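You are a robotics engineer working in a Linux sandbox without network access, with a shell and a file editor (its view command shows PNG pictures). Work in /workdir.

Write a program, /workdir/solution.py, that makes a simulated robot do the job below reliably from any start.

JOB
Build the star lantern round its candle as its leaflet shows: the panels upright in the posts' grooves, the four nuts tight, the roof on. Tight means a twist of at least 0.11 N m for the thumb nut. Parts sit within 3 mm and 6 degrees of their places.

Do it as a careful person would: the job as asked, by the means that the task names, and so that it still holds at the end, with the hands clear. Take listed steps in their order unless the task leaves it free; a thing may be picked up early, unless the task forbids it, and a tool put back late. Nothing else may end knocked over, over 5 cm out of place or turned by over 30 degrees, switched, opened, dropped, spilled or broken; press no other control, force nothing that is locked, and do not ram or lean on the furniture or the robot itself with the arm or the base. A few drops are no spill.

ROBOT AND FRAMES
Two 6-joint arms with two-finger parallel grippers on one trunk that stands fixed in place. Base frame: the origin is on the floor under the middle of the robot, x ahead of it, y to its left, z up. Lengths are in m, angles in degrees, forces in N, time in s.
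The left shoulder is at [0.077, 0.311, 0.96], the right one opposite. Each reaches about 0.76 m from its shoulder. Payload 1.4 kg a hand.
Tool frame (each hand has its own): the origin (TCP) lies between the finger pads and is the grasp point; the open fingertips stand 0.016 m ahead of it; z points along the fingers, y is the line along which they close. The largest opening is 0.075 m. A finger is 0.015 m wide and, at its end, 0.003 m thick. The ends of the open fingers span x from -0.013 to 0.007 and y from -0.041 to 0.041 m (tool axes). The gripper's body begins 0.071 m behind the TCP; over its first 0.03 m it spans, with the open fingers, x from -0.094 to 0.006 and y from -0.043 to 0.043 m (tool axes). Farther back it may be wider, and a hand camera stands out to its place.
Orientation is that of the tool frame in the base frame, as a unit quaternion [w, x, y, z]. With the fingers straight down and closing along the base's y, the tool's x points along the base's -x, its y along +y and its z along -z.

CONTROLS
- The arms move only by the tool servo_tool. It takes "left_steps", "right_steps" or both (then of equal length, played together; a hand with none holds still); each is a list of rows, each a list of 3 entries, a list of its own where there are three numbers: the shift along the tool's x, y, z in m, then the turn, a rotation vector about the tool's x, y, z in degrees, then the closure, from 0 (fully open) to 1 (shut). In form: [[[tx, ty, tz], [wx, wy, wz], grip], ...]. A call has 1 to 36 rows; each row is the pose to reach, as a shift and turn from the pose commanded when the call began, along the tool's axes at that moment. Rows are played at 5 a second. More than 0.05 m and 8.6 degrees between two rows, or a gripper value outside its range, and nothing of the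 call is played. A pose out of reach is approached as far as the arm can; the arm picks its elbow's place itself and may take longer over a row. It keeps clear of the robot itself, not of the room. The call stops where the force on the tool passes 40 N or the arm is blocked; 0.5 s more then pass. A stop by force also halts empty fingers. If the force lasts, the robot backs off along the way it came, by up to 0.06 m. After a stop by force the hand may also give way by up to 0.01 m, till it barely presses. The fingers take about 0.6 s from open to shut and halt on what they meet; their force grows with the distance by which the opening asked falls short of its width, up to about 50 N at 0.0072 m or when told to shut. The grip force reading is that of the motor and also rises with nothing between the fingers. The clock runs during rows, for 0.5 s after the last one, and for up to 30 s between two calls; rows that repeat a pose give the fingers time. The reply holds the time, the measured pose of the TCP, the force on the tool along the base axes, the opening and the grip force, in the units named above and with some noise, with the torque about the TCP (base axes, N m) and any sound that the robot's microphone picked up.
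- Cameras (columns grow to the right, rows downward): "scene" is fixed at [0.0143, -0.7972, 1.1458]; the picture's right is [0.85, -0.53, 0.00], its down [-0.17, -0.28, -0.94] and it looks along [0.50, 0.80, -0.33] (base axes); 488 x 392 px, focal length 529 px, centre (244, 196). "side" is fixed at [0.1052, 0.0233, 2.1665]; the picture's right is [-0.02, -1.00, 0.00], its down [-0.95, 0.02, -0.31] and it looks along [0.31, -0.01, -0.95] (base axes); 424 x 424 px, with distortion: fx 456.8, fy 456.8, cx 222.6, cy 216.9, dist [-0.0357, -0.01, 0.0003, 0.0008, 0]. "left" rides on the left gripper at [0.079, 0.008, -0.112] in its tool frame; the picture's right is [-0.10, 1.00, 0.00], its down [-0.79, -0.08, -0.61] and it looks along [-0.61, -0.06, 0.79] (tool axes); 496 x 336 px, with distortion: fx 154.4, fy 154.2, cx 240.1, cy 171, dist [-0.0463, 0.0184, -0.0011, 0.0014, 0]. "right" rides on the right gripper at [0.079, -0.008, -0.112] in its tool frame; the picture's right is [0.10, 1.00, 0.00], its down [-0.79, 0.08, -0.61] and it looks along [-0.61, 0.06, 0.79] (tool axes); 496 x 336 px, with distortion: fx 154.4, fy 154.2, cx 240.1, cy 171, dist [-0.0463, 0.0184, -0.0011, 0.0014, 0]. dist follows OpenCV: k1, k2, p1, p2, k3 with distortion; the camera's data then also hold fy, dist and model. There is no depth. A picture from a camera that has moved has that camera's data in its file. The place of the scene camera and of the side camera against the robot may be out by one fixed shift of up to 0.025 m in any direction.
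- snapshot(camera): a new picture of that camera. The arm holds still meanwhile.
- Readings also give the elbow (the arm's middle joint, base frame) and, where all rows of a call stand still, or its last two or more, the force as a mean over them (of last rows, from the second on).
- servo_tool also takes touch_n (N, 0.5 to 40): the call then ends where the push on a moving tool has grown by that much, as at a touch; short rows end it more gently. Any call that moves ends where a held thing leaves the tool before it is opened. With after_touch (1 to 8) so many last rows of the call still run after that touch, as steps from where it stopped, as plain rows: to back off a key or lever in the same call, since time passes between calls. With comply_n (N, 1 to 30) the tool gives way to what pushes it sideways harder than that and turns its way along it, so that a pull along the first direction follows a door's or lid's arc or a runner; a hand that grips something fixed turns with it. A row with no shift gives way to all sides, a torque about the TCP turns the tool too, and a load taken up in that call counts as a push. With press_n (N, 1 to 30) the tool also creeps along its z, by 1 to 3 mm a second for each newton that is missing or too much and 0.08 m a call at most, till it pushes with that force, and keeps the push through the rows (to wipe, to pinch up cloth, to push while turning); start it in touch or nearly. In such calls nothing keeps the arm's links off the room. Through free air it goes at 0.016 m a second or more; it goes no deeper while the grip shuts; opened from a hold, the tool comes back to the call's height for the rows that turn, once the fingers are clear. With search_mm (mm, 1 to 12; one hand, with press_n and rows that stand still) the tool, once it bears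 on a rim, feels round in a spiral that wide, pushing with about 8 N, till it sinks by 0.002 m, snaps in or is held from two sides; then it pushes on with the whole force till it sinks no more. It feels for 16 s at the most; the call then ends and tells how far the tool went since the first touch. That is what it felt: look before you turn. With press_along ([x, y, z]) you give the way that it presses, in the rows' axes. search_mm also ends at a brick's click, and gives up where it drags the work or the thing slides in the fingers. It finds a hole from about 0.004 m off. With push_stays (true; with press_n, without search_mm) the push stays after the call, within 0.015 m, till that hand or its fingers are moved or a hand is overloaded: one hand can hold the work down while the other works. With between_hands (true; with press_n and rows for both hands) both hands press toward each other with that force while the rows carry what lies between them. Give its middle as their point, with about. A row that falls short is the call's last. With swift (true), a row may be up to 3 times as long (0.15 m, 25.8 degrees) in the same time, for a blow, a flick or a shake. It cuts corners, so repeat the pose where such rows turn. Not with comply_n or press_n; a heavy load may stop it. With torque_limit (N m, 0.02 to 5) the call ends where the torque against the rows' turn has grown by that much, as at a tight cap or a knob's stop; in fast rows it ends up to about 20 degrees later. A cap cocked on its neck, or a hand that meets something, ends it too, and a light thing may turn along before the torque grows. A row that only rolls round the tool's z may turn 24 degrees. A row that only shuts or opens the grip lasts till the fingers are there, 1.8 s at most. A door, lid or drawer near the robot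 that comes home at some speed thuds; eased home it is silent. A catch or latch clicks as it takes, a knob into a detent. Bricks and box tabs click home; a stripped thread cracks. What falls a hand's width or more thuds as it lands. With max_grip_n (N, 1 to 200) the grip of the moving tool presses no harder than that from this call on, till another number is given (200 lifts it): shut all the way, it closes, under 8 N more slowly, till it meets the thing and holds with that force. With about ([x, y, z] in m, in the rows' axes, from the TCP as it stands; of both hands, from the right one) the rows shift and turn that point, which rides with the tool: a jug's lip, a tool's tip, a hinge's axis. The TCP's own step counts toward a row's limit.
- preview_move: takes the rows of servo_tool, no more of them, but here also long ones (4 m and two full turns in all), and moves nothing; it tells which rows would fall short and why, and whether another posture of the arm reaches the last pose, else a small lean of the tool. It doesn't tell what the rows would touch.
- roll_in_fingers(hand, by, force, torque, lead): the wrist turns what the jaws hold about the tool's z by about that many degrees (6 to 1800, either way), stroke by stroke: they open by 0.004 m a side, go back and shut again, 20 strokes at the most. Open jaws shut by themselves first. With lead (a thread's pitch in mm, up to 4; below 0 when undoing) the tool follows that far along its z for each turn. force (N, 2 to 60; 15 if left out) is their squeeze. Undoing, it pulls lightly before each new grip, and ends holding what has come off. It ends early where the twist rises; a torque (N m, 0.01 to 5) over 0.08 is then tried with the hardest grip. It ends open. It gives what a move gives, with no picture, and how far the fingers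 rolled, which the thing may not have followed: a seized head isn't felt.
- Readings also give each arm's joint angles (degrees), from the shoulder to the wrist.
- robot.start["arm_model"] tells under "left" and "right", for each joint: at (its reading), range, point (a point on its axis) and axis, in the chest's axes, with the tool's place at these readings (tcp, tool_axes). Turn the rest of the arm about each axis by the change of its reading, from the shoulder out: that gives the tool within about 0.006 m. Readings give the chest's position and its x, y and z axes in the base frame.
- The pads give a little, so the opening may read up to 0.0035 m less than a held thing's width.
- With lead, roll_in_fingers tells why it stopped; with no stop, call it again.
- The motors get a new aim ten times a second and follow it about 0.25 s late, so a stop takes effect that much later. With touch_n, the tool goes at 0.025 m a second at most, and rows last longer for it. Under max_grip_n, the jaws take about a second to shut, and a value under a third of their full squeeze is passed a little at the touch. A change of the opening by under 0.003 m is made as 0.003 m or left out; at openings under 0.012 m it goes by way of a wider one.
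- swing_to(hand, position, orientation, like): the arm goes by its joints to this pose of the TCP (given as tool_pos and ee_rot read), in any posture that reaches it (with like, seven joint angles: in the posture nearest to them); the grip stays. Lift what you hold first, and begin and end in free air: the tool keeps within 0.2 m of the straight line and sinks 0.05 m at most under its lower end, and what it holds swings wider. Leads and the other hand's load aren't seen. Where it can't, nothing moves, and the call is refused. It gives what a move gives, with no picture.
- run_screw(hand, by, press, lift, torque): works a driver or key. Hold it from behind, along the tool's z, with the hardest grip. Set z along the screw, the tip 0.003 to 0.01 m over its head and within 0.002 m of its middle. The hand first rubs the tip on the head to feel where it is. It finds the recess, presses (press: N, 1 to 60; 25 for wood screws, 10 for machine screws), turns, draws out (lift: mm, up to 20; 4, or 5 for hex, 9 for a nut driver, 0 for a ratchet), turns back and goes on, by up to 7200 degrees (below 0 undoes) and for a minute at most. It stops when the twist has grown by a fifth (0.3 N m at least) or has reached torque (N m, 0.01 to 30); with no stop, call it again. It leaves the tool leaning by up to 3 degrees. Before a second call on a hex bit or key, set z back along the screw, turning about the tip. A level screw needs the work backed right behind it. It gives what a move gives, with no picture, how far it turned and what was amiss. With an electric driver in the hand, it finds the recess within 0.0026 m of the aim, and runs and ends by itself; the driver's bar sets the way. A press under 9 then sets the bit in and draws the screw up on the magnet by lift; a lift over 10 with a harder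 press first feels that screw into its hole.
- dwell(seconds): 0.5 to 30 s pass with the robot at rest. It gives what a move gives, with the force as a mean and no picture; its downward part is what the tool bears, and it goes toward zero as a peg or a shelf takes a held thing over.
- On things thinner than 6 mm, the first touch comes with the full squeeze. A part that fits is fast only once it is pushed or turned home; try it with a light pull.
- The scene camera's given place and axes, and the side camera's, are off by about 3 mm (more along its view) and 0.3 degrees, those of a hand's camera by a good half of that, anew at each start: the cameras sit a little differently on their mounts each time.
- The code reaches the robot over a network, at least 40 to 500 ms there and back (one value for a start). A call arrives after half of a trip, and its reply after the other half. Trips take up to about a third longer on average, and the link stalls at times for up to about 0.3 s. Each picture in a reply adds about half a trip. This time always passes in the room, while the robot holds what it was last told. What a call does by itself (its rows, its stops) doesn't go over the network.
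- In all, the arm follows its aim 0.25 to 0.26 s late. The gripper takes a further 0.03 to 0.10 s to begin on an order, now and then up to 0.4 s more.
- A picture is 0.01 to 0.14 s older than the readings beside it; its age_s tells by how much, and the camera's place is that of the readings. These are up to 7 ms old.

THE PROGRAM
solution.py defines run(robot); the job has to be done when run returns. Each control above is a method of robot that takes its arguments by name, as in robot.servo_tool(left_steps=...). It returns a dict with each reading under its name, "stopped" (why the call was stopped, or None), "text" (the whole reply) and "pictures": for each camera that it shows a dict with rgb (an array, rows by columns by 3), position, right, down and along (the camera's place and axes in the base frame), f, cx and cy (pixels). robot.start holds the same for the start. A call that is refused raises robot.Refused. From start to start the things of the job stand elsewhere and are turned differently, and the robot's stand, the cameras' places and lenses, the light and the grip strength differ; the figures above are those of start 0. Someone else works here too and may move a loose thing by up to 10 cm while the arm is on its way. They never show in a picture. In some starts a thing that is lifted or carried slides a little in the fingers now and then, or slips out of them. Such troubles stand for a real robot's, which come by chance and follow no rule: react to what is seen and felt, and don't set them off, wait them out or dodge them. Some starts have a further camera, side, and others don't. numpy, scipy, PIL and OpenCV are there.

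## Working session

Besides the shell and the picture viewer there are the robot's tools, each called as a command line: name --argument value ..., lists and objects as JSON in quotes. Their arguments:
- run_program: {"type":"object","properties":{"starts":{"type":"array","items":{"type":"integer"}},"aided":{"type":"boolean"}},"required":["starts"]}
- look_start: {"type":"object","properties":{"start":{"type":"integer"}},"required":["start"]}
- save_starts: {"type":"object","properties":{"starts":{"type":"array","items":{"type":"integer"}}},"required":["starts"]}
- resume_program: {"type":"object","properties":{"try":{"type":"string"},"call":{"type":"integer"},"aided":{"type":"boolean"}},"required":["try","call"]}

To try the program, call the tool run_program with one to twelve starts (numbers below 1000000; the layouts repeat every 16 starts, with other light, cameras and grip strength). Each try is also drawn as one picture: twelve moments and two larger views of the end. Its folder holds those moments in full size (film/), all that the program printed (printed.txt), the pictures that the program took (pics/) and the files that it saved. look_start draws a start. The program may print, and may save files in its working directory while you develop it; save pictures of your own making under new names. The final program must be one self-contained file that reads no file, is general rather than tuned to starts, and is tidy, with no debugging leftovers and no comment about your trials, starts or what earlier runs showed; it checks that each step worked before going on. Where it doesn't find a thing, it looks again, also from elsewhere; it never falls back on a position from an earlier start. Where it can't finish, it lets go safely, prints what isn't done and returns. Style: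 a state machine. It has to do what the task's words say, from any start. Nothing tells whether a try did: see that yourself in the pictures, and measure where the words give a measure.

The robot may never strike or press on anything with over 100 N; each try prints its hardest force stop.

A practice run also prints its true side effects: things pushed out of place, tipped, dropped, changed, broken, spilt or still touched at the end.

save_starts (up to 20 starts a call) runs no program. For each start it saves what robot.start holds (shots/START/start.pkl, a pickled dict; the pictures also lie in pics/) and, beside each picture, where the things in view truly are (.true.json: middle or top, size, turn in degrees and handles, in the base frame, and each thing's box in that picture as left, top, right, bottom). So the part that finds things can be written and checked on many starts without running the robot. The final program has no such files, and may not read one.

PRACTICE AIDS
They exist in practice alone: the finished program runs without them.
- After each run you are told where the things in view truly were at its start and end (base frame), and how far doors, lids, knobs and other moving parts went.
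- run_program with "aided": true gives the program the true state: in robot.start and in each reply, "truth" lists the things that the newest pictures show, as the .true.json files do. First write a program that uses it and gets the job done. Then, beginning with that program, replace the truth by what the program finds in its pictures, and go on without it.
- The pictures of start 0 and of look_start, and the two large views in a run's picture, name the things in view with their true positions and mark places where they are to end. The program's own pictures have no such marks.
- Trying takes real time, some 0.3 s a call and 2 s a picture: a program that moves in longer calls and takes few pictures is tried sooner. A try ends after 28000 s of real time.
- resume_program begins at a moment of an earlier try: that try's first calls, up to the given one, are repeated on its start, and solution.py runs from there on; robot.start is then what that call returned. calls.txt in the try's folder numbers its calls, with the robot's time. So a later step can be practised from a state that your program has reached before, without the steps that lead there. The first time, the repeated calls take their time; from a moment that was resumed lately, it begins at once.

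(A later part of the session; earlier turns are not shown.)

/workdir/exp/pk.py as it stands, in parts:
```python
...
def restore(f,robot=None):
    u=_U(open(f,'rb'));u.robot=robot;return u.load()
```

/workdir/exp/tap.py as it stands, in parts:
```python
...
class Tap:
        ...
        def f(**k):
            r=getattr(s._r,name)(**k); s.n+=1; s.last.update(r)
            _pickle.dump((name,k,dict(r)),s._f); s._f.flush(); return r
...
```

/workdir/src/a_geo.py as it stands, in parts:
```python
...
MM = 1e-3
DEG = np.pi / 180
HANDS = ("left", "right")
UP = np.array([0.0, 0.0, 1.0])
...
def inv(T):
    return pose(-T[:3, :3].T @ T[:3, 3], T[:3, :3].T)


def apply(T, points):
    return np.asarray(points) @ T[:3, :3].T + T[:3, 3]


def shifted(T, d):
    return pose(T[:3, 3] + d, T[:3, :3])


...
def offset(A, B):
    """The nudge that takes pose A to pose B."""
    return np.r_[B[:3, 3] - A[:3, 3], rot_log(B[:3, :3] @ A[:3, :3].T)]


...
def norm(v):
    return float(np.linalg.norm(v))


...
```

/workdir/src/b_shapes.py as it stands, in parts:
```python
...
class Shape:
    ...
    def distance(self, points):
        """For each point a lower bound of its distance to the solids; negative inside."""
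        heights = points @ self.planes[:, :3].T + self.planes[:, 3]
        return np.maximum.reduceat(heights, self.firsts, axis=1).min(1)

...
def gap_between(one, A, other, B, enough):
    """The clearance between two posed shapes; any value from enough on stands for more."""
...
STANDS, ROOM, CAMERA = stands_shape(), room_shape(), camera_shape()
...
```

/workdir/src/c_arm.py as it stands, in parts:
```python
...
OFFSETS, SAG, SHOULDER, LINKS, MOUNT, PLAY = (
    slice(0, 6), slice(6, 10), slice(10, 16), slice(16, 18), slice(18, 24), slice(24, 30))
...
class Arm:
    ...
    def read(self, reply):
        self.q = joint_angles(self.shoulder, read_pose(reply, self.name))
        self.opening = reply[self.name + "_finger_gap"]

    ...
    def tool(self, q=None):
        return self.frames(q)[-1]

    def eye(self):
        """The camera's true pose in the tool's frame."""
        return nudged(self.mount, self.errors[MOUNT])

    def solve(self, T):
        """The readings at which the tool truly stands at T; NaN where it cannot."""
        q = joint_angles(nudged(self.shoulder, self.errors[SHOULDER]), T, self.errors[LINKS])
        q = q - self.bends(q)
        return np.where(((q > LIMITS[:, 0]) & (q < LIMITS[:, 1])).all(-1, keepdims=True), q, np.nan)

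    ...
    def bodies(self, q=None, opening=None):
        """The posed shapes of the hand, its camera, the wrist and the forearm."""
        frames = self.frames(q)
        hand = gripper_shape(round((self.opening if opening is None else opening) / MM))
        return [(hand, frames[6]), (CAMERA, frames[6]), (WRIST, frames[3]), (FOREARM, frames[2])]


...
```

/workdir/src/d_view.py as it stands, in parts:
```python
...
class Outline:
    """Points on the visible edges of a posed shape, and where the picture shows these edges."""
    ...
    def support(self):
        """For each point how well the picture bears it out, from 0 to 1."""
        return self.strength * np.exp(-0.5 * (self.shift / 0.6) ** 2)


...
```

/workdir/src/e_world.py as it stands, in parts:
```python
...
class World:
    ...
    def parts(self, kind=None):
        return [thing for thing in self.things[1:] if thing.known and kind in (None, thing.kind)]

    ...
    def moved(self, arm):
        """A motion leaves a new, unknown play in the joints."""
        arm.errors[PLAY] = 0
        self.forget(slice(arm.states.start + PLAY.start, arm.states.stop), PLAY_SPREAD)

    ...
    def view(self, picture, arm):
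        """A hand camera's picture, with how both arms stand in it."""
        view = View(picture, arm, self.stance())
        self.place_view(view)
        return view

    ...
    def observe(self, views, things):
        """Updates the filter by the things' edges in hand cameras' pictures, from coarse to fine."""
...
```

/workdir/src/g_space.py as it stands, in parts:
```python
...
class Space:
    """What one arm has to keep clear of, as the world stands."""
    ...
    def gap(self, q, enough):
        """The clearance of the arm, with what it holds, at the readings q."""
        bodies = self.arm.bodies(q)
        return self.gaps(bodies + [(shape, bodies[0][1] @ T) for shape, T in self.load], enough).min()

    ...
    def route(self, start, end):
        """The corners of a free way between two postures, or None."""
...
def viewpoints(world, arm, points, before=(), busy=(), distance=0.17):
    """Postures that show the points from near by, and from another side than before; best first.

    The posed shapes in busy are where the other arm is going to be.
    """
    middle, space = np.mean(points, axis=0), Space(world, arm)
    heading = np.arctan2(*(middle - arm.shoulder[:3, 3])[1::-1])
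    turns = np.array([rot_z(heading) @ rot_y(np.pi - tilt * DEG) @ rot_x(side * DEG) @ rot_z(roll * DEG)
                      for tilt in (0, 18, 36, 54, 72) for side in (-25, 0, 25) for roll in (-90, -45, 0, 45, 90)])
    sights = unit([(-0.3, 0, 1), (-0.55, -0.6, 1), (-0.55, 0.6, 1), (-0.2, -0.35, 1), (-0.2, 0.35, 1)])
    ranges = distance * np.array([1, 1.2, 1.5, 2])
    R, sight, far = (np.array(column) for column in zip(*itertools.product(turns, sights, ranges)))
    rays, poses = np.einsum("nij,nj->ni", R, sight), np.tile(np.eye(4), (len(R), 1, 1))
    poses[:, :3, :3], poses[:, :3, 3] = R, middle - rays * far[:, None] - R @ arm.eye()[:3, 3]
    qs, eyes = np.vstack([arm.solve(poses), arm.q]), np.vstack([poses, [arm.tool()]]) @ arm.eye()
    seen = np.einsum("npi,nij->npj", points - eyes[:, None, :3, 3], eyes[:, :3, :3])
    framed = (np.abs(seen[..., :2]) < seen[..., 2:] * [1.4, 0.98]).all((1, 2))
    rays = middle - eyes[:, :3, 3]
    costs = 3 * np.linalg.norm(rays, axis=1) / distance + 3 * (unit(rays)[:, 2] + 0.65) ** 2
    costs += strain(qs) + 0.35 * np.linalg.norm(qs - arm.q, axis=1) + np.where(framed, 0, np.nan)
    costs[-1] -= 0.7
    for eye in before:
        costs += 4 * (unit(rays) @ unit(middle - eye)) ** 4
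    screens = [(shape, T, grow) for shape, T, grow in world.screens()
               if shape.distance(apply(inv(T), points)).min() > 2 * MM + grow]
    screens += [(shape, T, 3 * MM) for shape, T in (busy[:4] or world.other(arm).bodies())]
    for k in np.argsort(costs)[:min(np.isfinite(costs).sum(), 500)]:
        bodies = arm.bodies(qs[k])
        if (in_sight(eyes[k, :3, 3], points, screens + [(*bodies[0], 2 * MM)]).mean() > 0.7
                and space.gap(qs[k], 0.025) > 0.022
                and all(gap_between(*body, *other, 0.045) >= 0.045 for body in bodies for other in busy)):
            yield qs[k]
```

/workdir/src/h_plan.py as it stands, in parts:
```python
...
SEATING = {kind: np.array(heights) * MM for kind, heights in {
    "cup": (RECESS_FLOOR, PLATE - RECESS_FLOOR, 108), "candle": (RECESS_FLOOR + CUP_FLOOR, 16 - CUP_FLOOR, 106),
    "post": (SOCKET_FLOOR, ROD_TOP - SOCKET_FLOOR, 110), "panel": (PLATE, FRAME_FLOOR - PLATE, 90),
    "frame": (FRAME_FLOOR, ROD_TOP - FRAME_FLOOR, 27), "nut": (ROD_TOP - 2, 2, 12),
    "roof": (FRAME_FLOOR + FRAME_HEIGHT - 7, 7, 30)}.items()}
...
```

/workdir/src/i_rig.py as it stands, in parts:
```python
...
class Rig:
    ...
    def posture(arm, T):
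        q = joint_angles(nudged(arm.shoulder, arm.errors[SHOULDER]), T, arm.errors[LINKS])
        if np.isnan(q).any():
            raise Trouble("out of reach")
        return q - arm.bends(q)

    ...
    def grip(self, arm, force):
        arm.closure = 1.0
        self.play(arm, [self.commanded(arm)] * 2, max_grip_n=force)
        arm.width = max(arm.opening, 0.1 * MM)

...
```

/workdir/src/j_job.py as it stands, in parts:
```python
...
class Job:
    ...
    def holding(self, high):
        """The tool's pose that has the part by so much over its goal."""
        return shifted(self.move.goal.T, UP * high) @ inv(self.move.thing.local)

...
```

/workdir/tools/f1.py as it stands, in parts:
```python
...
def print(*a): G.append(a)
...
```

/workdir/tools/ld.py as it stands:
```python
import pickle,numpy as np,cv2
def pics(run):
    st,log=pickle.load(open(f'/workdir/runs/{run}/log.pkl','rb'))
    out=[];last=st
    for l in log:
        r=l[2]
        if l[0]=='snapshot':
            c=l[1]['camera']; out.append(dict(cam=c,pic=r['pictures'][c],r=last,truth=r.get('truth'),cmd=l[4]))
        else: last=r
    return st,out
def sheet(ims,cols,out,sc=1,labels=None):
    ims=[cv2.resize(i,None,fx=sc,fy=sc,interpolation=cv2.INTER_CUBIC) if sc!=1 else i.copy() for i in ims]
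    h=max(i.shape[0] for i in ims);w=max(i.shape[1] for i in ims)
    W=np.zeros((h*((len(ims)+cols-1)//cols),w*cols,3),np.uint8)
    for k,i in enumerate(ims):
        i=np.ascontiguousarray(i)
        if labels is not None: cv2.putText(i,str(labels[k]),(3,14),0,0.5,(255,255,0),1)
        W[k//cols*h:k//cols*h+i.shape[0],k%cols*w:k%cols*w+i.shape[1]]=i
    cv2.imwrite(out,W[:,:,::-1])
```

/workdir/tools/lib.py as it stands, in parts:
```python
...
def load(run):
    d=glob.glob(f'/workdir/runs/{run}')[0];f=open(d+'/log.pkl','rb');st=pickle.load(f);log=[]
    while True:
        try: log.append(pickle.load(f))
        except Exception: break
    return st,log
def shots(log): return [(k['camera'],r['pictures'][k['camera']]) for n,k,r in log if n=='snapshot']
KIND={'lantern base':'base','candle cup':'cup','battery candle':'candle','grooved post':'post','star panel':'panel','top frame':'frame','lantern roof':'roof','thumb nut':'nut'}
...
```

```bash
cd /workdir && cut -c1-230 runs/010_start25/out.txt | grep -v guess; echo; grep -v guess runs/010_start16/out.txt | cut -c1-230 | tail -32
```

```text
#0 t=0 r=0 survey 
#35 t=80 r=146 choose 
#35 t=80 r=147 inspect base
   look#37 r m[0.21 0.85] d[166] base[-31.0 16.2 0.1 6.5 0.0]
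   look#39 r m[0.32 0.86] d[180] base[-31.0 16.2 0.1 6.5 0.0]
#39 t=120 r=197 plan base
#39 t=120 r=197 take base right seat=None at[499 -17 808] tilt0 yaw6 tool 0/0 slant0 open16
   look#42 r m[0.34 0.84] d[226] grasp[2.0 -0.9 -47.7 -0.1 -0.3 -0.2] base[-31.1 16.2 0.1 6.4 0.0]
   look#44 r m[0.33 0.83] d[183] grasp[-0.4 0.7 -1.1 -0.1 -0.3 0.0] base[-31.1 16.2 0.1 6.4 0.0]
   look#47 r m[0.36 0.84] d[183] goal[79.3 -120.6 3.3 -1.1 1.1 6.2] inhand[0.9 0.5 0.6 -0.1 0.0 0.2] aim[-5.2 -3.8 -10.3] F[-2 -1 -3] gap3.7 base[15.3 57.9 102.6 -150.0 179.8]
#47 t=136 r=229 carry base
#48 t=142 r=240 put base
   look#49 r m[0.39 0.91] d[183] goal[-7.6 -10.5 5.5 -2.1 1.1 0.0] inhand[0.9 0.5 0.6 -0.1 -0.0 0.3] aim[-5.6 -6.8 -7.3] F[-3 -2 -2] gap3.7 base[15.3 57.9 102.6 -103.5 179.9]
#50 t=147 r=259 release base
   look#54 lr m[0.33 0.90] d[427 211] goal[-5.3 -7.0 0.5 -0.2 -0.3 -0.8] base[-125.2 122.9 0.5 -0.8 0.3]
#54 t=150 r=275 choose base
#54 t=150 r=275 inspect cup
   look#56 r m[0.11 0.67] d[142] base[-125.2 123.0 0.4 -0.7 0.4]
   look#58 r m[0.32 0.59] d[138] base[-125.6 123.0 0.7 -0.6 0.3]
#58 t=163 r=292 plan cup
#58 t=163 r=293 take cup left seat=0 at[384 -20 761] tilt0 yaw7 tool 18/18 slant0 open52
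   look#62 l m[0.37 0.71] d[191] grasp[-3.7 -1.7 -49.3 -1.1 0.5 0.3] base[-125.6 123.0 0.6 -0.6 0.3]
   look#64 l m[0.35 0.58] d[149] grasp[0.2 -1.3 0.0 -0.0 -0.1 0.8] base[-125.5 123.0 0.6 -0.7 0.3]
   look#67 l m[0.37 0.61] d[150] goal[-23.0 -110.1 -5.1 -0.3 0.3 -16.6] inhand[-0.9 0.2 0.9 -0.4 -0.6 0.1] aim[-2.3 0.9 -5.8] F[-1 1 -2] gap38.5 base[-125.5 123.0 0.6 -0.7 0.3]
#67 t=187 r=333 carry cup
#68 t=192 r=343 insert cup
   look#69 l m[0.49 0.69] d[150] goal[-1.5 -1.1 110.4 0.1 -0.4 -0.3] inhand[-1.1 0.2 0.9 -0.7 -1.0 0.2] aim[-1.7 -1.0 2.4] F[-1 -1 0] gap38.5 base[-125.5 123.0 0.5 -0.7 0.3]
   look#71 l m[0.20 0.55] d[150] goal[-0.7 -1.1 25.8 0.1 -0.4 -0.2] inhand[-1.1 0.2 1.1 -0.6 -1.0 0.1] aim[-0.9 -0.9 2.5] F[-1 -1 0] gap38.5 base[-125.5 123.0 0.5 -0.7 0.3]
   look#73 l m[0.21 0.45] d[150] goal[-1.5 1.1 7.3 0.2 0.0 -0.1] inhand[-1.2 0.2 1.2 -0.6 -1.1 0.1] aim[-1.5 1.1 -0.9] F[-1 1 2] gap38.5 base[-125.5 123.0 0.5 -0.7 0.3]
   look#75 l m[0.24 0.46] d[150] goal[-1.5 -0.1 6.5 0.2 0.0 -0.2] inhand[-1.3 0.2 1.3 -0.6 -1.2 0.1] aim[-1.4 -0.1 -1.9] F[0 -1 -0] gap38.3 base[-125.5 123.0 0.5 -0.7 0.3]
   look#77 l m[0.21 0.43] d[150] goal[-0.9 0.0 6.7 0.1 0.1 -0.0] inhand[-1.3 0.2 1.3 -0.6 -1.3 0.1] aim[-0.9 0.1 -1.6] F[0 0 0] gap38.3 base[-125.5 123.0 0.5 -0.7 0.3]
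   look#79 l m[0.23 0.43] d[150] goal[-0.9 0.1 7.3 0.2 0.2 -0.1] inhand[-1.3 0.2 1.4 -0.6 -1.4 0.1] aim[-0.8 0.1 -1.0] F[0 -2 -0] gap38.3 base[-125.5 123.0 0.5 -0.7 0.3]
   look#81 l m[0.21 0.43] d[150] goal[-0.9 0.7 7.2 0.2 0.1 -0.2] inhand[-1.3 0.2 1.4 -0.5 -1.4 0.1] aim[-0.8 0.6 -1.2] F[1 -1 0] gap38.3 base[-125.5 123.0 0.5 -0.7 0.3]
   look#83 l m[0.21 0.43] d[150] goal[-1.2 0.3 6.9 0.1 0.1 0.0] inhand[-1.3 0.2 1.4 -0.5 -1.4 0.0] aim[-1.1 0.3 -1.5] F[-0 0 0] gap38.3 base[-125.5 123.0 0.4 -0.6 0.3]
   look#85 l m[0.20 0.43] d[150] goal[-1.6 0.8 7.0 0.2 0.3 0.1] inhand[-1.3 0.2 1.4 -0.5 -1.5 0.0] aim[-1.4 0.7 -1.3] F[1 -0 -0] gap38.3 base[-125.5 123.0 0.4 -0.6 0.3]
   look#87 l m[0.22 0.46] d[150] goal[-1.7 0.6 7.0 0.2 0.3 -0.0] inhand[-1.3 0.2 1.4 -0.5 -1.5 0.0] aim[-1.6 0.5 -1.3] F[-1 1 -0] gap38.3 base[-125.4 123.0 0.4 -0.6 0.3]
   look#89 l m[0.28 0.27] d[150] goal[0.6 -0.7 0.9 1.0 1.2 -0.0] inhand[-1.2 0.2 1.2 -0.5 0.3 -0.0] aim[0.8 -0.7 2.2] F[-3 -0 3] gap38.3 base[-125.3 123.0 0.4 -0.7 0.3]
#89 t=238 r=445 release cup
   look#93 lr m[0.30 0.44] d[239 560] goal[0.4 -0.7 0.2 1.2 1.3 0.1] base[-125.3 123.0 0.4 -0.7 0.3]
#93 t=243 r=458 choose cup
#93 t=243 r=458 inspect candle
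   look#95 l m[0.38 0.73] d[143] base[-125.3 123.0 0.4 -0.7 0.3]
   look#97 l m[0.41 0.84] d[169] base[-125.3 123.0 0.4 -0.8 0.3]
#97 t=256 r=477 plan candle
#97 t=256 r=477 take candle left seat=0 at[437 253 776] tilt0 yaw2 tool 0/0 slant0 open46
   look#101 l m[0.50 0.79] d[190] grasp[1.2 -0.8 -47.8 -0.3 -0.1 -0.2] base[-125.3 123.0 0.5 -0.8 0.3]
   look#103 l m[0.33 0.61] d[149] grasp[0.6 0.0 -0.7 -0.0 -0.2 -0.1] base[-125.3 122.9 0.5 -0.8 0.3]
   look#106 l m[0.44 0.56] d[150] goal[28.3 161.0 -6.4 -1.3 1.2 27.6] inhand[-1.9 -0.0 1.8 -0.1 -1.5 0.0] aim[-1.6 1.2 -4.0] F[0 -0 -0] gap33.0 base[-125.3 122.9 0.5 -0.8 0.3]
#106 t=278 r=508 carry candle
#107 t=284 r=516 insert candle
   look#108 l m[0.24 0.51] d[151] goal[0.5 -0.2 107.5 -0.4 -0.5 0.1] inhand[-1.9 0.0 2.4 -0.2 -1.3 0.0] aim[0.3 0.2 2.1] F[0 0 1] gap33.0 base[-125.4 122.9 0.5 -0.8 0.3]
   look#110 l m[0.37 0.52] d[151] goal[-0.4 0.1 35.2 -0.0 -0.1 0.1] inhand[-2.2 -0.0 2.7 -0.2 -1.2 0.0] aim[-0.3 0.4 1.5] F[2 -3 0] gap33.0 base[-125.4 122.9 0.5 -0.8 0.3]
   look#112 l m[0.36 0.50] d[151] goal[-0.6 1.4 17.4 0.3 0.2 0.1] inhand[-2.2 -0.1 2.8 -0.2 -1.2 0.0] aim[-0.4 1.2 -1.5] F[-6 4 -1] gap33.0 base[-125.4 122.9 0.5 -0.8 0.3]
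   look#114 l m[0.34 0.49] d[151] goal[-0.4 0.8 17.4 0.2 0.2 0.1] inhand[-2.3 -0.1 2.9 -0.1 -1.1 -0.0] aim[-0.2 0.9 -1.5] F[2 -2 -1] gap33.0 base[-125.4 122.9 0.5 -0.7 0.3]
   look#116 l m[0.34 0.49] d[151] goal[-0.7 0.3 16.9 -0.1 0.2 0.1] inhand[-2.4 -0.1 2.9 -0.1 -1.1 -0.0] aim[-0.5 0.5 -2.1] F[0 -0 -1] gap33.0 base[-125.5 122.9 0.5 -0.7 0.2]
   look#118 l m[0.36 0.53] d[151] goal[-0.4 0.6 18.4 -0.1 0.3 0.1] inhand[-2.4 -0.1 2.9 -0.1 -1.1 -0.0] aim[-0.2 0.7 -0.6] F[-1 0 -1] gap33.0 base[-125.5 122.9 0.6 -0.7 0.2]
   look#120 l m[0.35 0.50] d[151] goal[0.3 0.4 17.2 0.1 0.2 0.2] inhand[-2.4 -0.1 2.9 -0.1 -1.1 -0.0] aim[0.4 0.4 -1.7] F[1 -1 -0] gap33.0 base[-125.5 122.9 0.6 -0.7 0.2]
   look#122 l m[0.17 0.46] d[151] goal[1.8 0.1 10.8 0.5 -0.5 -0.1] inhand[-2.0 -0.2 3.0 0.1 -0.4 0.0] aim[1.4 -0.2 1.9] F[2 -1 1] gap33.0 base[-125.6 122.8 0.6 -0.6 0.2]
   look#124 l m[0.17 0.46] d[151] goal[2.9 -0.1 10.2 0.8 -1.0 -0.1] inhand[-2.0 -0.3 3.0 0.2 -0.4 0.1] aim[2.2 -0.5 11.9] F[-2 1 5] gap33.0 base[-125.5 122.8 0.6 -0.6 0.2]
Traceback (most recent call last):
  File "solution.py", line 1873, in drive
    try: state=job.step(state) if hasattr(job,'step') else getattr(job,state)()
                                                           ~~~~~~~~~~~~~~~~~~^^
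  File "solution.py", line 1760, in insert
    raise Trouble(f"the {thing.kind} does not go in")
<run_path>.Trouble: the candle does not go in

end 124 insert

   look#77 r m[0.40 0.77] d[142] base[-127.0 113.8 0.4 90.3 0.3]
   look#79 r m[0.44 0.45] d[138] base[-127.3 113.6 0.6 90.3 0.1]
#79 t=208 r=380 plan cup
#79 t=208 r=381 take cup left seat=0 at[432 -46 759] tilt0 yaw-1 tool 18/18 slant0 open52
   look#83 l m[0.46 0.76] d[193] grasp[1.1 0.1 -46.9 0.1 0.0 0.2] base[-127.3 113.6 0.5 90.3 0.1]
   look#85 l m[0.40 0.74] d[152] grasp[-0.2 -1.0 -1.2 0.2 -0.2 1.0] base[-127.3 113.6 0.5 90.4 0.0]
   look#88 l m[0.42 0.73] d[152] goal[21.1 -134.0 -6.2 -0.1 -0.4 3.3] inhand[-0.7 0.1 1.0 -0.1 -0.8 0.0] aim[-3.8 1.2 -6.8] F[1 0 -1] gap38.9 base[-127.4 113.6 0.5 90.4 0.1]
#88 t=231 r=417 carry cup
#89 t=237 r=427 insert cup
   look#90 l m[0.39 0.74] d[153] goal[-2.2 0.6 107.2 0.6 0.4 -0.0] inhand[-0.9 0.1 2.0 -0.4 -0.4 0.2] aim[-2.5 0.8 0.1] F[-2 0 0] gap38.9 base[-127.4 113.6 0.5 90.4 0.0]
   look#92 l m[0.15 0.58] d[154] goal[-1.0 -1.0 25.1 -0.2 -0.0 -0.1] inhand[-1.1 0.1 2.2 -0.2 -0.6 0.1] aim[-1.1 -0.8 1.9] F[-0 -0 1] gap38.9 base[-127.4 113.6 0.5 90.4 0.0]
   look#94 l m[0.10 0.53] d[154] goal[-2.1 0.7 6.7 0.0 0.2 -0.1] inhand[-1.2 0.0 2.4 -0.2 -0.8 0.1] aim[-2.1 0.8 -1.5] F[-1 -1 -1] gap38.9 base[-127.4 113.6 0.5 90.4 0.0]
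   look#96 l m[0.11 0.51] d[154] goal[-0.8 0.3 8.0 0.1 0.2 -0.0] inhand[-1.3 0.0 2.5 -0.1 -1.0 0.0] aim[-0.8 0.3 -0.2] F[0 1 -0] gap38.9 base[-127.4 113.6 0.5 90.4 0.0]
   look#98 l m[0.09 0.53] d[154] goal[-1.3 0.3 6.5 0.1 0.1 -0.1] inhand[-1.4 -0.0 2.7 -0.0 -1.1 -0.0] aim[-1.3 0.3 -1.8] F[-1 1 -0] gap38.9 base[-127.4 113.6 0.5 90.4 0.0]
   look#100 l m[0.10 0.54] d[154] goal[-1.6 0.4 7.3 0.1 0.2 0.0] inhand[-1.5 -0.0 2.8 -0.0 -1.3 -0.0] aim[-1.6 0.4 -1.0] F[-1 1 -1] gap38.9 base[-127.4 113.6 0.5 90.4 0.0]
   look#102 l m[0.11 0.54] d[154] goal[-2.1 0.4 5.8 0.1 0.1 -0.1] inhand[-1.5 -0.1 3.0 0.1 -1.4 -0.0] aim[-2.1 0.4 -2.5] F[2 -0 -0] gap38.9 base[-127.4 113.6 0.5 90.4 0.0]
   look#104 l m[0.08 0.51] d[154] goal[-2.1 1.5 6.8 0.2 0.4 0.1] inhand[-1.6 -0.1 3.0 0.1 -1.4 -0.1] aim[-1.9 1.4 -1.5] F[-1 2 0] gap38.9 base[-127.4 113.6 0.5 90.4 0.0]
Traceback (most recent call last):
  File "solution.py", line 1873, in drive
    try: state=job.step(state) if hasattr(job,'step') else getattr(job,state)()
                                                           ~~~~~~~~~~~~~~~~~~^^
  File "solution.py", line 1751, in insert
    self.align(entry + 5 * MM, eyes, 0.6 * MM)
    ~~~~~~~~~~^^^^^^^^^^^^^^^^^^^^^^^^^^^^^^^^
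  File "solution.py", line 1733, in align
    self.confirm(move.thing, rig.look(*eyes))
    ~~~~~~~~~~~~^^^^^^^^^^^^^^^^^^^^^^^^^^^^^
  File "solution.py", line 1608, in confirm
    raise Trouble(f"the {thing.kind} is not where it was")
<run_path>.Trouble: the cup is not where it was

end 104 insert
```

```bash
cd /workdir && cat > tools/sh.py <<'E'
import sys,cv2,numpy as np,glob
# sh.py run cols crop(x0,y0,x1,y1|-) scale names...
run,cols,crop,sc=sys.argv[1],int(sys.argv[2]),sys.argv[3],float(sys.argv[4]);ims=[]
for n in sys.argv[5:]:
    n,_,c=n.partition(':');f=glob.glob(f'/workdir/runs/{run}/v*{n[:-1].zfill(4)}{n[-1]}.jpg')[0];im=cv2.imread(f);c=c or crop
    if c!='-': x0,y0,x1,y1=map(int,c.split(','));im=im[y0:y1,x0:x1]
    im=cv2.resize(im,None,fx=sc,fy=sc,interpolation=cv2.INTER_AREA if sc<1 else cv2.INTER_CUBIC);cv2.putText(im,n,(3,14),0,.5,(0,255,255),1);ims.append(im)
h=max(i.shape[0] for i in ims);w=max(i.shape[1] for i in ims);W=np.zeros((h*((len(ims)+cols-1)//cols),w*cols,3),np.uint8)
for k,i in enumerate(ims): W[k//cols*h:k//cols*h+i.shape[0],k%cols*w:k%cols*w+i.shape[1]]=i
cv2.imwrite('/workdir/o.png',W)
E
python tools/sh.py 010_start25 3 280,150,680,520 1.2 67l 79l 93l 106l 120l 124l
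```

```text
(no output)
```

View /workdir/o.png

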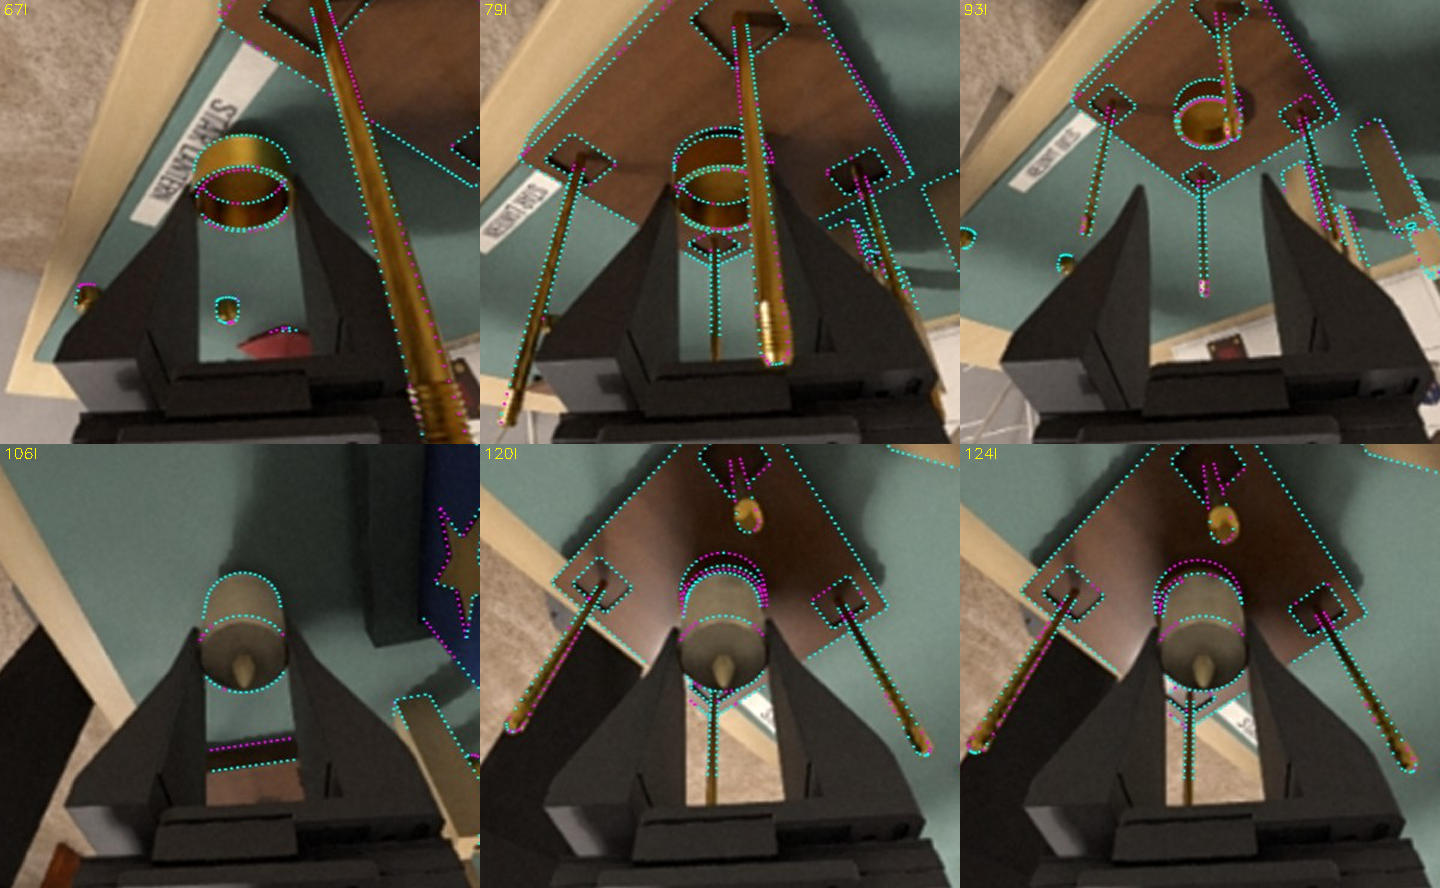

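```bash
cd /workdir && export OMP_NUM_THREADS=1 OPENBLAS_NUM_THREADS=1 && cat > tools/d1.py <<'E'
exec(open('/workdir/tools/lib.py').read())
job,state=restore(f'/workdir/runs/{sys.argv[1]}/s{int(sys.argv[2]):04d}.pkl')
world,rig,move=job.world,job.rig,job.move;self=job
arm,thing,other=move.arm,move.thing,world.other(move.arm)
entry=SEATING[thing.kind][1]
foot = thing.shape.tips[thing.shape.tips[:, 2] < MM]
points = apply(shifted(move.goal.T, UP * (entry + 4 * MM)), foot[::max(len(foot) // 6, 1)])
busy = [body for high in (entry + 4 * MM, 0, move.rise) for body in arm.bodies(rig.posture(arm, self.holding(high)))]
print(points,np.degrees(arm.q))
_is=in_sight;cnt=[]
def in_sight(*a):
    r=_is(*a);cnt.append(r.mean());return r
t0=time.time()
for q in itertools.islice(viewpoints(world,other,points,[(self.holding(entry) @ arm.eye())[:3, 3]],busy,.14),5):
    print(np.degrees(q),norm((other.tool(q)@other.eye())[:3,3]-points.mean(0)),Space(world,other).route(other.q,q) is not None)
print(len(cnt),np.histogram(cnt,5,(0,1))[0],time.time()-t0)
E
python tools/d1.py 010_start25 107
```

```text
[[0.423 0.085 0.785]
 [0.42  0.102 0.785]
 [0.404 0.108 0.785]
 [0.391 0.097 0.785]
 [0.394 0.08  0.785]
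 [0.41  0.074 0.785]] [-38.474  31.273  79.098  69.882  -3.075  91.72 ]
500 [ 97  12  21  48 322] 2.4606997966766357
```

```bash
cd /workdir && export OMP_NUM_THREADS=1 OPENBLAS_NUM_THREADS=1 && python - <<'E'
import re
s=open('src/g_space.py').read()
a=s.index("    screens = [(shape, T, grow) for shape, T, grow in world.screens()")
s=s[:a]+'''    order = np.argsort(costs)[:np.isfinite(costs).sum()]
    hand = np.vstack([arm.bodies()[0][0].tips[::7], CAMERA.tips[::3]])
    hands = np.einsum("nij,pj->npi", poses[order, :3, :3], hand) + poses[order, None, :3, 3]
    free = np.ones(len(order), bool)
    for shape, T, grow in space.solids + [(*body, 0.013) for body in busy]:
        local = apply(inv(T), hands)
        near = free[:, None] & ((local > shape.low - grow - 0.022) & (local < shape.high + grow + 0.022)).all(2)
        near[near] = shape.distance(local[near]) < grow + 0.022
        free &= ~near.any(1)
    screens = [(shape, T, grow) for shape, T, grow in world.screens()
               if shape.distance(apply(inv(T), points)).min() > 2 * MM + grow]
    screens += [(shape, T, 3 * MM) for shape, T in (busy[:4] or world.other(arm).bodies())]
    for k in order[free][:500]:
        bodies = arm.bodies(qs[k])
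        if (in_sight(eyes[k, :3, 3], points, screens + [(*bodies[0], 2 * MM)]).mean() > 0.6
                and space.gap(qs[k], 0.025) > 0.02
                and all(gap_between(*body, *other, 0.035) >= 0.035 for body in bodies for other in busy)):
            yield qs[k]
'''
s=s.replace("qs, eyes = np.vstack([arm.solve(poses), arm.q]), np.vstack([poses, [arm.tool()]]) @ arm.eye()","qs, poses = np.vstack([arm.solve(poses), arm.q]), np.vstack([poses, [arm.tool()]])\n    eyes = poses @ arm.eye()")
s=s.replace("ranges = distance * np.array([1, 1.2, 1.5, 2])","ranges = distance * np.array([1, 1.15, 1.35, 1.6, 1.9, 2.3])")
s=s.replace("(-0.2, -0.35, 1), (-0.2, 0.35, 1)])","(-0.2, -0.35, 1), (-0.2, 0.35, 1),\n                   (0.1, -0.7, 1), (0.1, 0.7, 1), (0.15, 0, 1)])")
open('src/g_space.py','w').write(s)
E
python tools/d1.py 010_start25 107 | tail -6; python tools/d1.py 010_start25 68 | tail -6;python tools/d1.py 010_start16 89 | tail -6
```

```text
[ 24.347  36.93   96.991  11.491 -13.104  21.584] 0.2240255694230757 True
[ 23.432  48.106  84.4    24.052 -36.79   15.829] 0.2240268304681073 True
[24.277 46.661 63.663 52.38  -6.491 18.167] 0.26605366948898074 True
[ 24.035  19.35  118.964  24.438  -6.556  62.932] 0.26603133207860996 True
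[ 21.059  35.389 119.342 -26.744 -20.955  24.692] 0.22398411931615697 True
14 [ 0  0  0  2 12] 1.265660047531128
[ 53.353  27.709 118.39   14.679   2.062 -88.544] 0.22398963481374812 True
[ 35.021  24.724 130.122 -11.389  -6.953  75.985] 0.22399472285120461 True
[ 31.402  28.867 133.199 -36.358 -12.585  31.806] 0.22395879817625255 True
[ 42.183  21.153 136.227 -12.437 -27.861 -98.725] 0.22396431807308406 True
[ 48.001  26.587 130.058 -14.25  -24.566 -48.302] 0.22395768520600404 True
21 [1 4 2 8 6] 1.4897758960723877
[ 51.945  28.088 118.979  15.943   1.302 -90.493] 0.223992442810197 True
[ 33.333  25.05  130.548  -9.832  -8.171  73.784] 0.2239989601937004 True
[ 29.72   29.062 133.29  -34.268 -14.069  29.688] 0.22398680317850053 True
[ 34.445  20.53  141.527 -37.722  14.617  32.528] 0.22398924166359546 True
[  40.877   21.273  136.545  -10.291  -28.861 -100.703] 0.22399687040914618 True
16 [ 0  1  1 12  2] 2.173151731491089
```

```bash
cd /workdir && cat > tools/zm.py <<'E'
# zm.py run state kind calls... : zoom raw pictures round a thing
exec(open('/workdir/tools/lib.py').read())
run=sys.argv[1];st,log=load(run);n0=int(sys.argv[2]);ims=[];L=[]
for a in sys.argv[4:]:
    n,x,y=map(int,a.split(','));name,k,r=log[n-1-n0];p=r['pictures'][k['camera']]['rgb'];h=int(sys.argv[3])
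    p=np.pad(p,((h,h),(h,h),(0,0)))[y:y+2*h,x:x+2*h].astype(np.float32);p=np.clip(p/np.percentile(p,99)*255,0,255).astype(np.uint8)
    ims.append(cv2.resize(p,(460,460),interpolation=cv2.INTER_CUBIC));L.append(a)
sheet(ims,3,'/workdir/o.png',labels=L)
E
python tools/sh.py 010_start25 3 - 0.45 95l 97l 101l 56r 58r 62l
```

```text
(no output)
```

View /workdir/o.png

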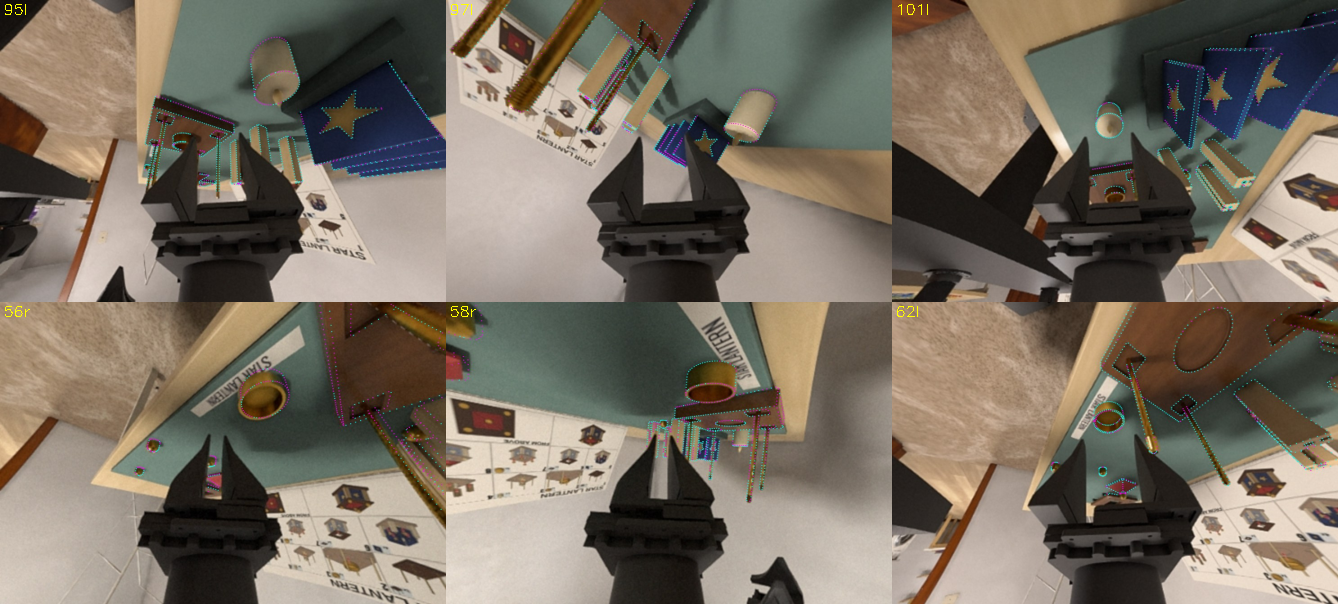

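```bash
cd /workdir && python tools/sh.py 010_start25 3 - 2.2 95l:510,60,710,260 97l:580,160,780,360 106l:390,250,590,450 56r:480,110,680,310 56r:700,130,900,330 58r:480,80,680,280
```

```text
(no output)
```

View /workdir/o.png

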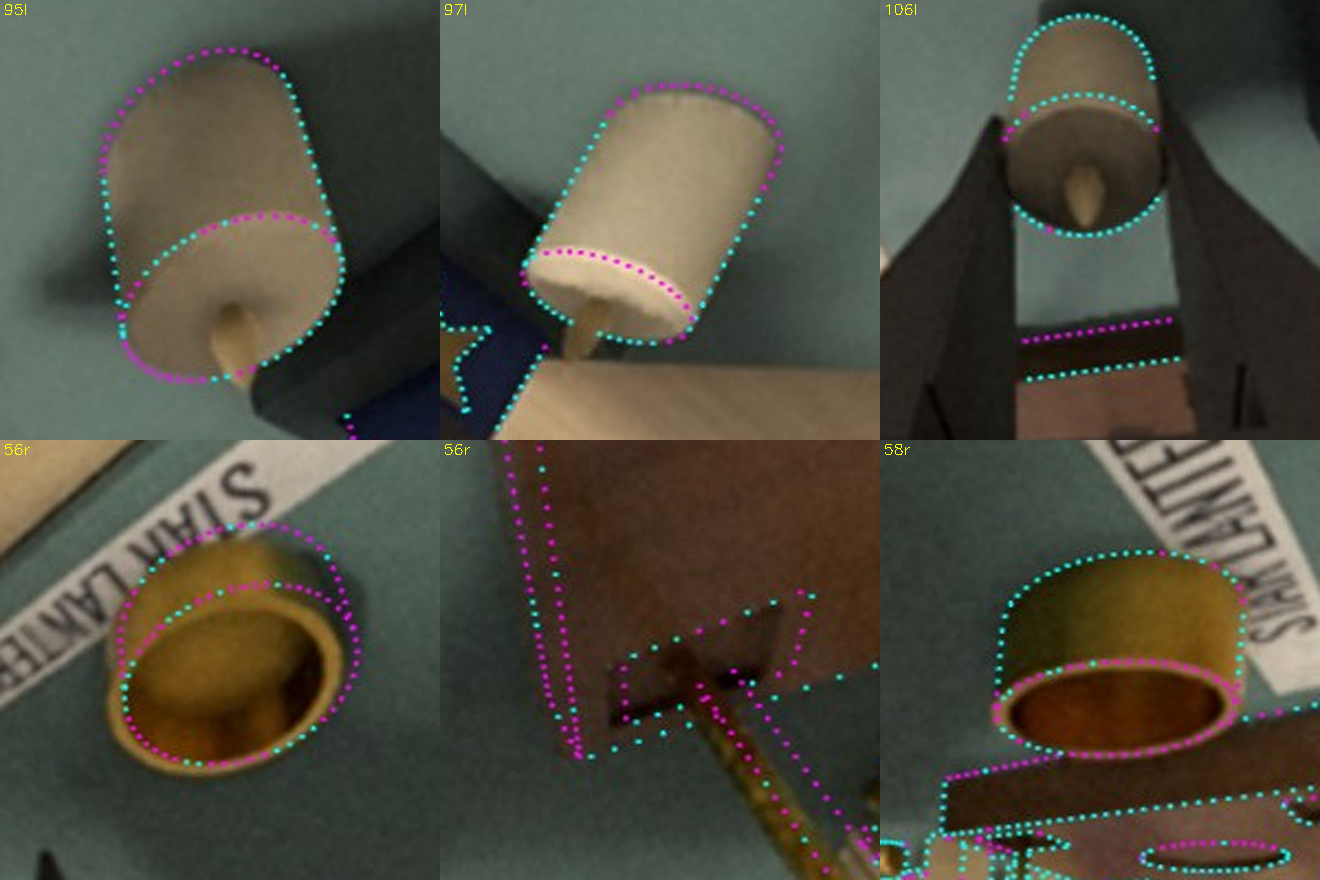

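```bash
cd /workdir && export OMP_NUM_THREADS=1 OPENBLAS_NUM_THREADS=1 && cat > tools/d2.py <<'E'
exec(open('/workdir/tools/lib.py').read())
PLAY_SPREAD=np.array([.3,.3,.3,.3,.3,.3])*DEG
for run in sys.argv[1:]:
    st,log=load(run);cps=sorted(int(f[-8:-4]) for f in glob.glob(f'/workdir/runs/{run}/s0*.pkl'))
    for a,b in zip(cps,cps[1:]):
        job,state=restore(f'/workdir/runs/{run}/s{a:04d}.pkl');w=job.world
        if state not in('choose','take'): continue
        for n in range(a,b):
            name,k,r=log[n]
            if 'max_grip_n' in k: break
            if name!='snapshot':
                for x in w.arms:
                    x.read(r)
                    if x.name+'_steps' in k: w.moved(x)
                continue
            arm=w.arms[HANDS.index(k['camera'])];v=w.view(r['pictures'][arm.name],arm);T0=v.T.copy();P=w.P.copy()
            w.observe([v],[w.mat]+w.parts())
            sup=np.concatenate([Outline(v,t.shape,t.T,v.screens+w.screens(t),1.5).support() for t in w.parts()])
            print(n+1,arm.name[0],'q',np.degrees(arm.q).round(0),'play',np.degrees(arm.errors[PLAY]).round(2),'cam',(offset(T0,v.T)*([1e3]*3+[57.3]*3)).round(1),'sup %.2f'%sup.mean())
    print([np.degrees(a.errors[:10]).round(2) for a in w.arms])
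E
python tools/d2.py 010_start25 010_start16
```

```text
37 r q [ 33.  45.  77.  21.   1. -48.] play [-0.31  0.71 -0.79  0.   -0.49 -0.07] cam [ 3.8 -0.5 -2.3  0.3  0.1  0. ] sup 0.34
39 r q [33. 28. 97. 37. 26. 88.] play [ 0.04  0.75 -0.81  0.08 -0.04  0.1 ] cam [ 2.8  2.2 -1.2  0.   0.  -0. ] sup 0.43
42 r q [26. 48. 55. 77.  1. 77.] play [ 0.2   0.14 -0.32  0.26  0.16  0.11] cam [-0.6  1.4  0.  -0.2  0.   0.1] sup 0.41
44 r q [26. 50. 62. 67.  1. 77.] play [ 0.04  0.29 -0.42  0.23  0.15  0.09] cam [ 0.7  0.5 -0.6 -0.2  0.  -0.1] sup 0.40
56 r q [41. 37. 98. 44. 25. 86.] play [ 0.26  0.49 -0.46 -0.15 -0.01  0.11] cam [ 0.3  2.7 -1.5  0.1 -0.1  0.2] sup 0.40
58 r q [ 36.  27. 131. -35.  -3.  -6.] play [ 0.01  0.8  -0.65 -0.48 -0.28  0.05] cam [ 3.   2.7 -1.9  0.4 -0.1  0.2] sup 0.40
62 l q [-45.  38.  89.  35.   1.  11.] play [-0.14  0.03  0.03 -0.06 -0.21 -0.12] cam [-0.6 -0.6 -0.3  0.1 -0.1  0. ] sup 0.40
64 l q [-45.  45.  89.  28.   2.  11.] play [-0.28  0.11 -0.03 -0.06 -0.25 -0.1 ] cam [-1.  -1.4 -0.6  0.2 -0.1 -0.1] sup 0.39
95 l q [-11.  22. 117.  22.  22.  44.] play [-0.23 -0.01  0.11 -0.24 -0.12 -0.06] cam [ 0.  -1.1 -0.3  0.1 -0.1 -0.1] sup 0.40
97 l q [-14.  15. 144. -32.  -7. -46.] play [-0.08 -0.06 -0.13  0.05 -0.23  0.13] cam [ 0.8 -0.2  0.4  0.2 -0.2  0. ] sup 0.36
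101 l q [-15.  31.  98.  51.  -2.  88.] play [ 0.09 -0.14  0.19 -0.06  0.02 -0.18] cam [-1.   0.9  0.  -0.   0.   0.3] sup 0.43
103 l q [-15.  37. 101.  43.  -2.  88.] play [ 0.13 -0.07  0.1   0.02  0.16 -0.03] cam [-0.6  0.9 -0.3 -0.1  0.1  0.2] sup 0.40
[array([ 0.55, -0.57,  0.74, -0.83,  2.27, -2.62,  0.08, -0.06,  0.38,  0.69]), array([-0.17,  0.99,  1.12, -0.32, -1.46,  3.72,  0.03, -0.11,  0.52,  0.53])]
37 l q [-32.  38.  96.  26.  24.  39.] play [-0.    0.1   0.11 -0.33 -0.2  -0.11] cam [ 0.   0.1 -1.   0.1 -0.2  0.2] sup 0.34
39 l q [-32.  40. 136. -69.  -3. -49.] play [-0.03  0.42 -0.27 -0.52 -0.07  0.1 ] cam [ 1.7 -1.  -1.1 -0.1 -0.4  0. ] sup 0.28
43 l q [-35.  54.  64.  62.  -0.  60.] play [-0.08 -0.06  0.16  0.06  0.01 -0.19] cam [-1.2 -0.2 -0.1  0.1  0.1  0.1] sup 0.39
45 l q [-35.  58.  68.  55.  -0.  61.] play [-0.11 -0.01  0.22 -0.11  0.05 -0.17] cam [-1.2 -0.5 -0.9  0.   0.1  0.1] sup 0.38
58 r q [10. 45. 67. 33. -3. -9.] play [-0.2   0.21 -0.09 -0.24 -0.07 -0.08] cam [ 1.2 -1.5 -1.3  0.  -0.1 -0.1] sup 0.46
60 r q [21. 37. 91. -0. 30. 44.] play [ 0.07  0.59 -0.52 -0.15  0.23 -0.  ] cam [ 2.3  1.1 -1.9 -0.1 -0.1 -0.1] sup 0.57
63 r q [17. 49. 53. 69. -0. -6.] play [ 0.16 -0.06  0.06 -0.01 -0.02 -0.06] cam [-0.4  0.9  0.2  0.  -0.   0.2] sup 0.44
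65 r q [17. 52. 58. 61. -0. -6.] play [ 0.04 -0.16  0.3  -0.21  0.01 -0.  ] cam [-0.4  0.2 -0.2  0.  -0.1  0. ] sup 0.43
77 r q [ 30.  37. 102.   6.  -2.  37.] play [ 0.07  0.17  0.06 -0.34  0.19  0.01] cam [ 0.1  0.5 -1.5 -0.1 -0.2 -0. ] sup 0.45
79 r q [ 29.  38. 103.   6. -28. -54.] play [ 0.02  0.13 -0.01 -0.1   0.04 -0.1 ] cam [ 0.3  0.1 -0.7 -0.1 -0.1  0.1] sup 0.41
83 l q [-44.  49.  71.  42.  -4. -15.] play [-0.06  0.22 -0.34  0.28 -0.12 -0.11] cam [-0.  -0.7 -0.1  0.2  0.1  0.1] sup 0.40
85 l q [-44.  56.  68.  38.  -4. -15.] play [-0.18  0.3  -0.39  0.27 -0.13 -0.09] cam [-0.6 -1.3 -0.6  0.2  0.1 -0.1] sup 0.36
[array([ 0.37,  0.45,  0.62, -0.58,  0.94,  2.85,  0.02, -0.1 ,  0.47,  0.6 ]), array([ 0.34, -0.4 ,  0.5 , -1.14, -0.39,  5.07,  0.09, -0.1 ,  0.38,  0.87])]
```

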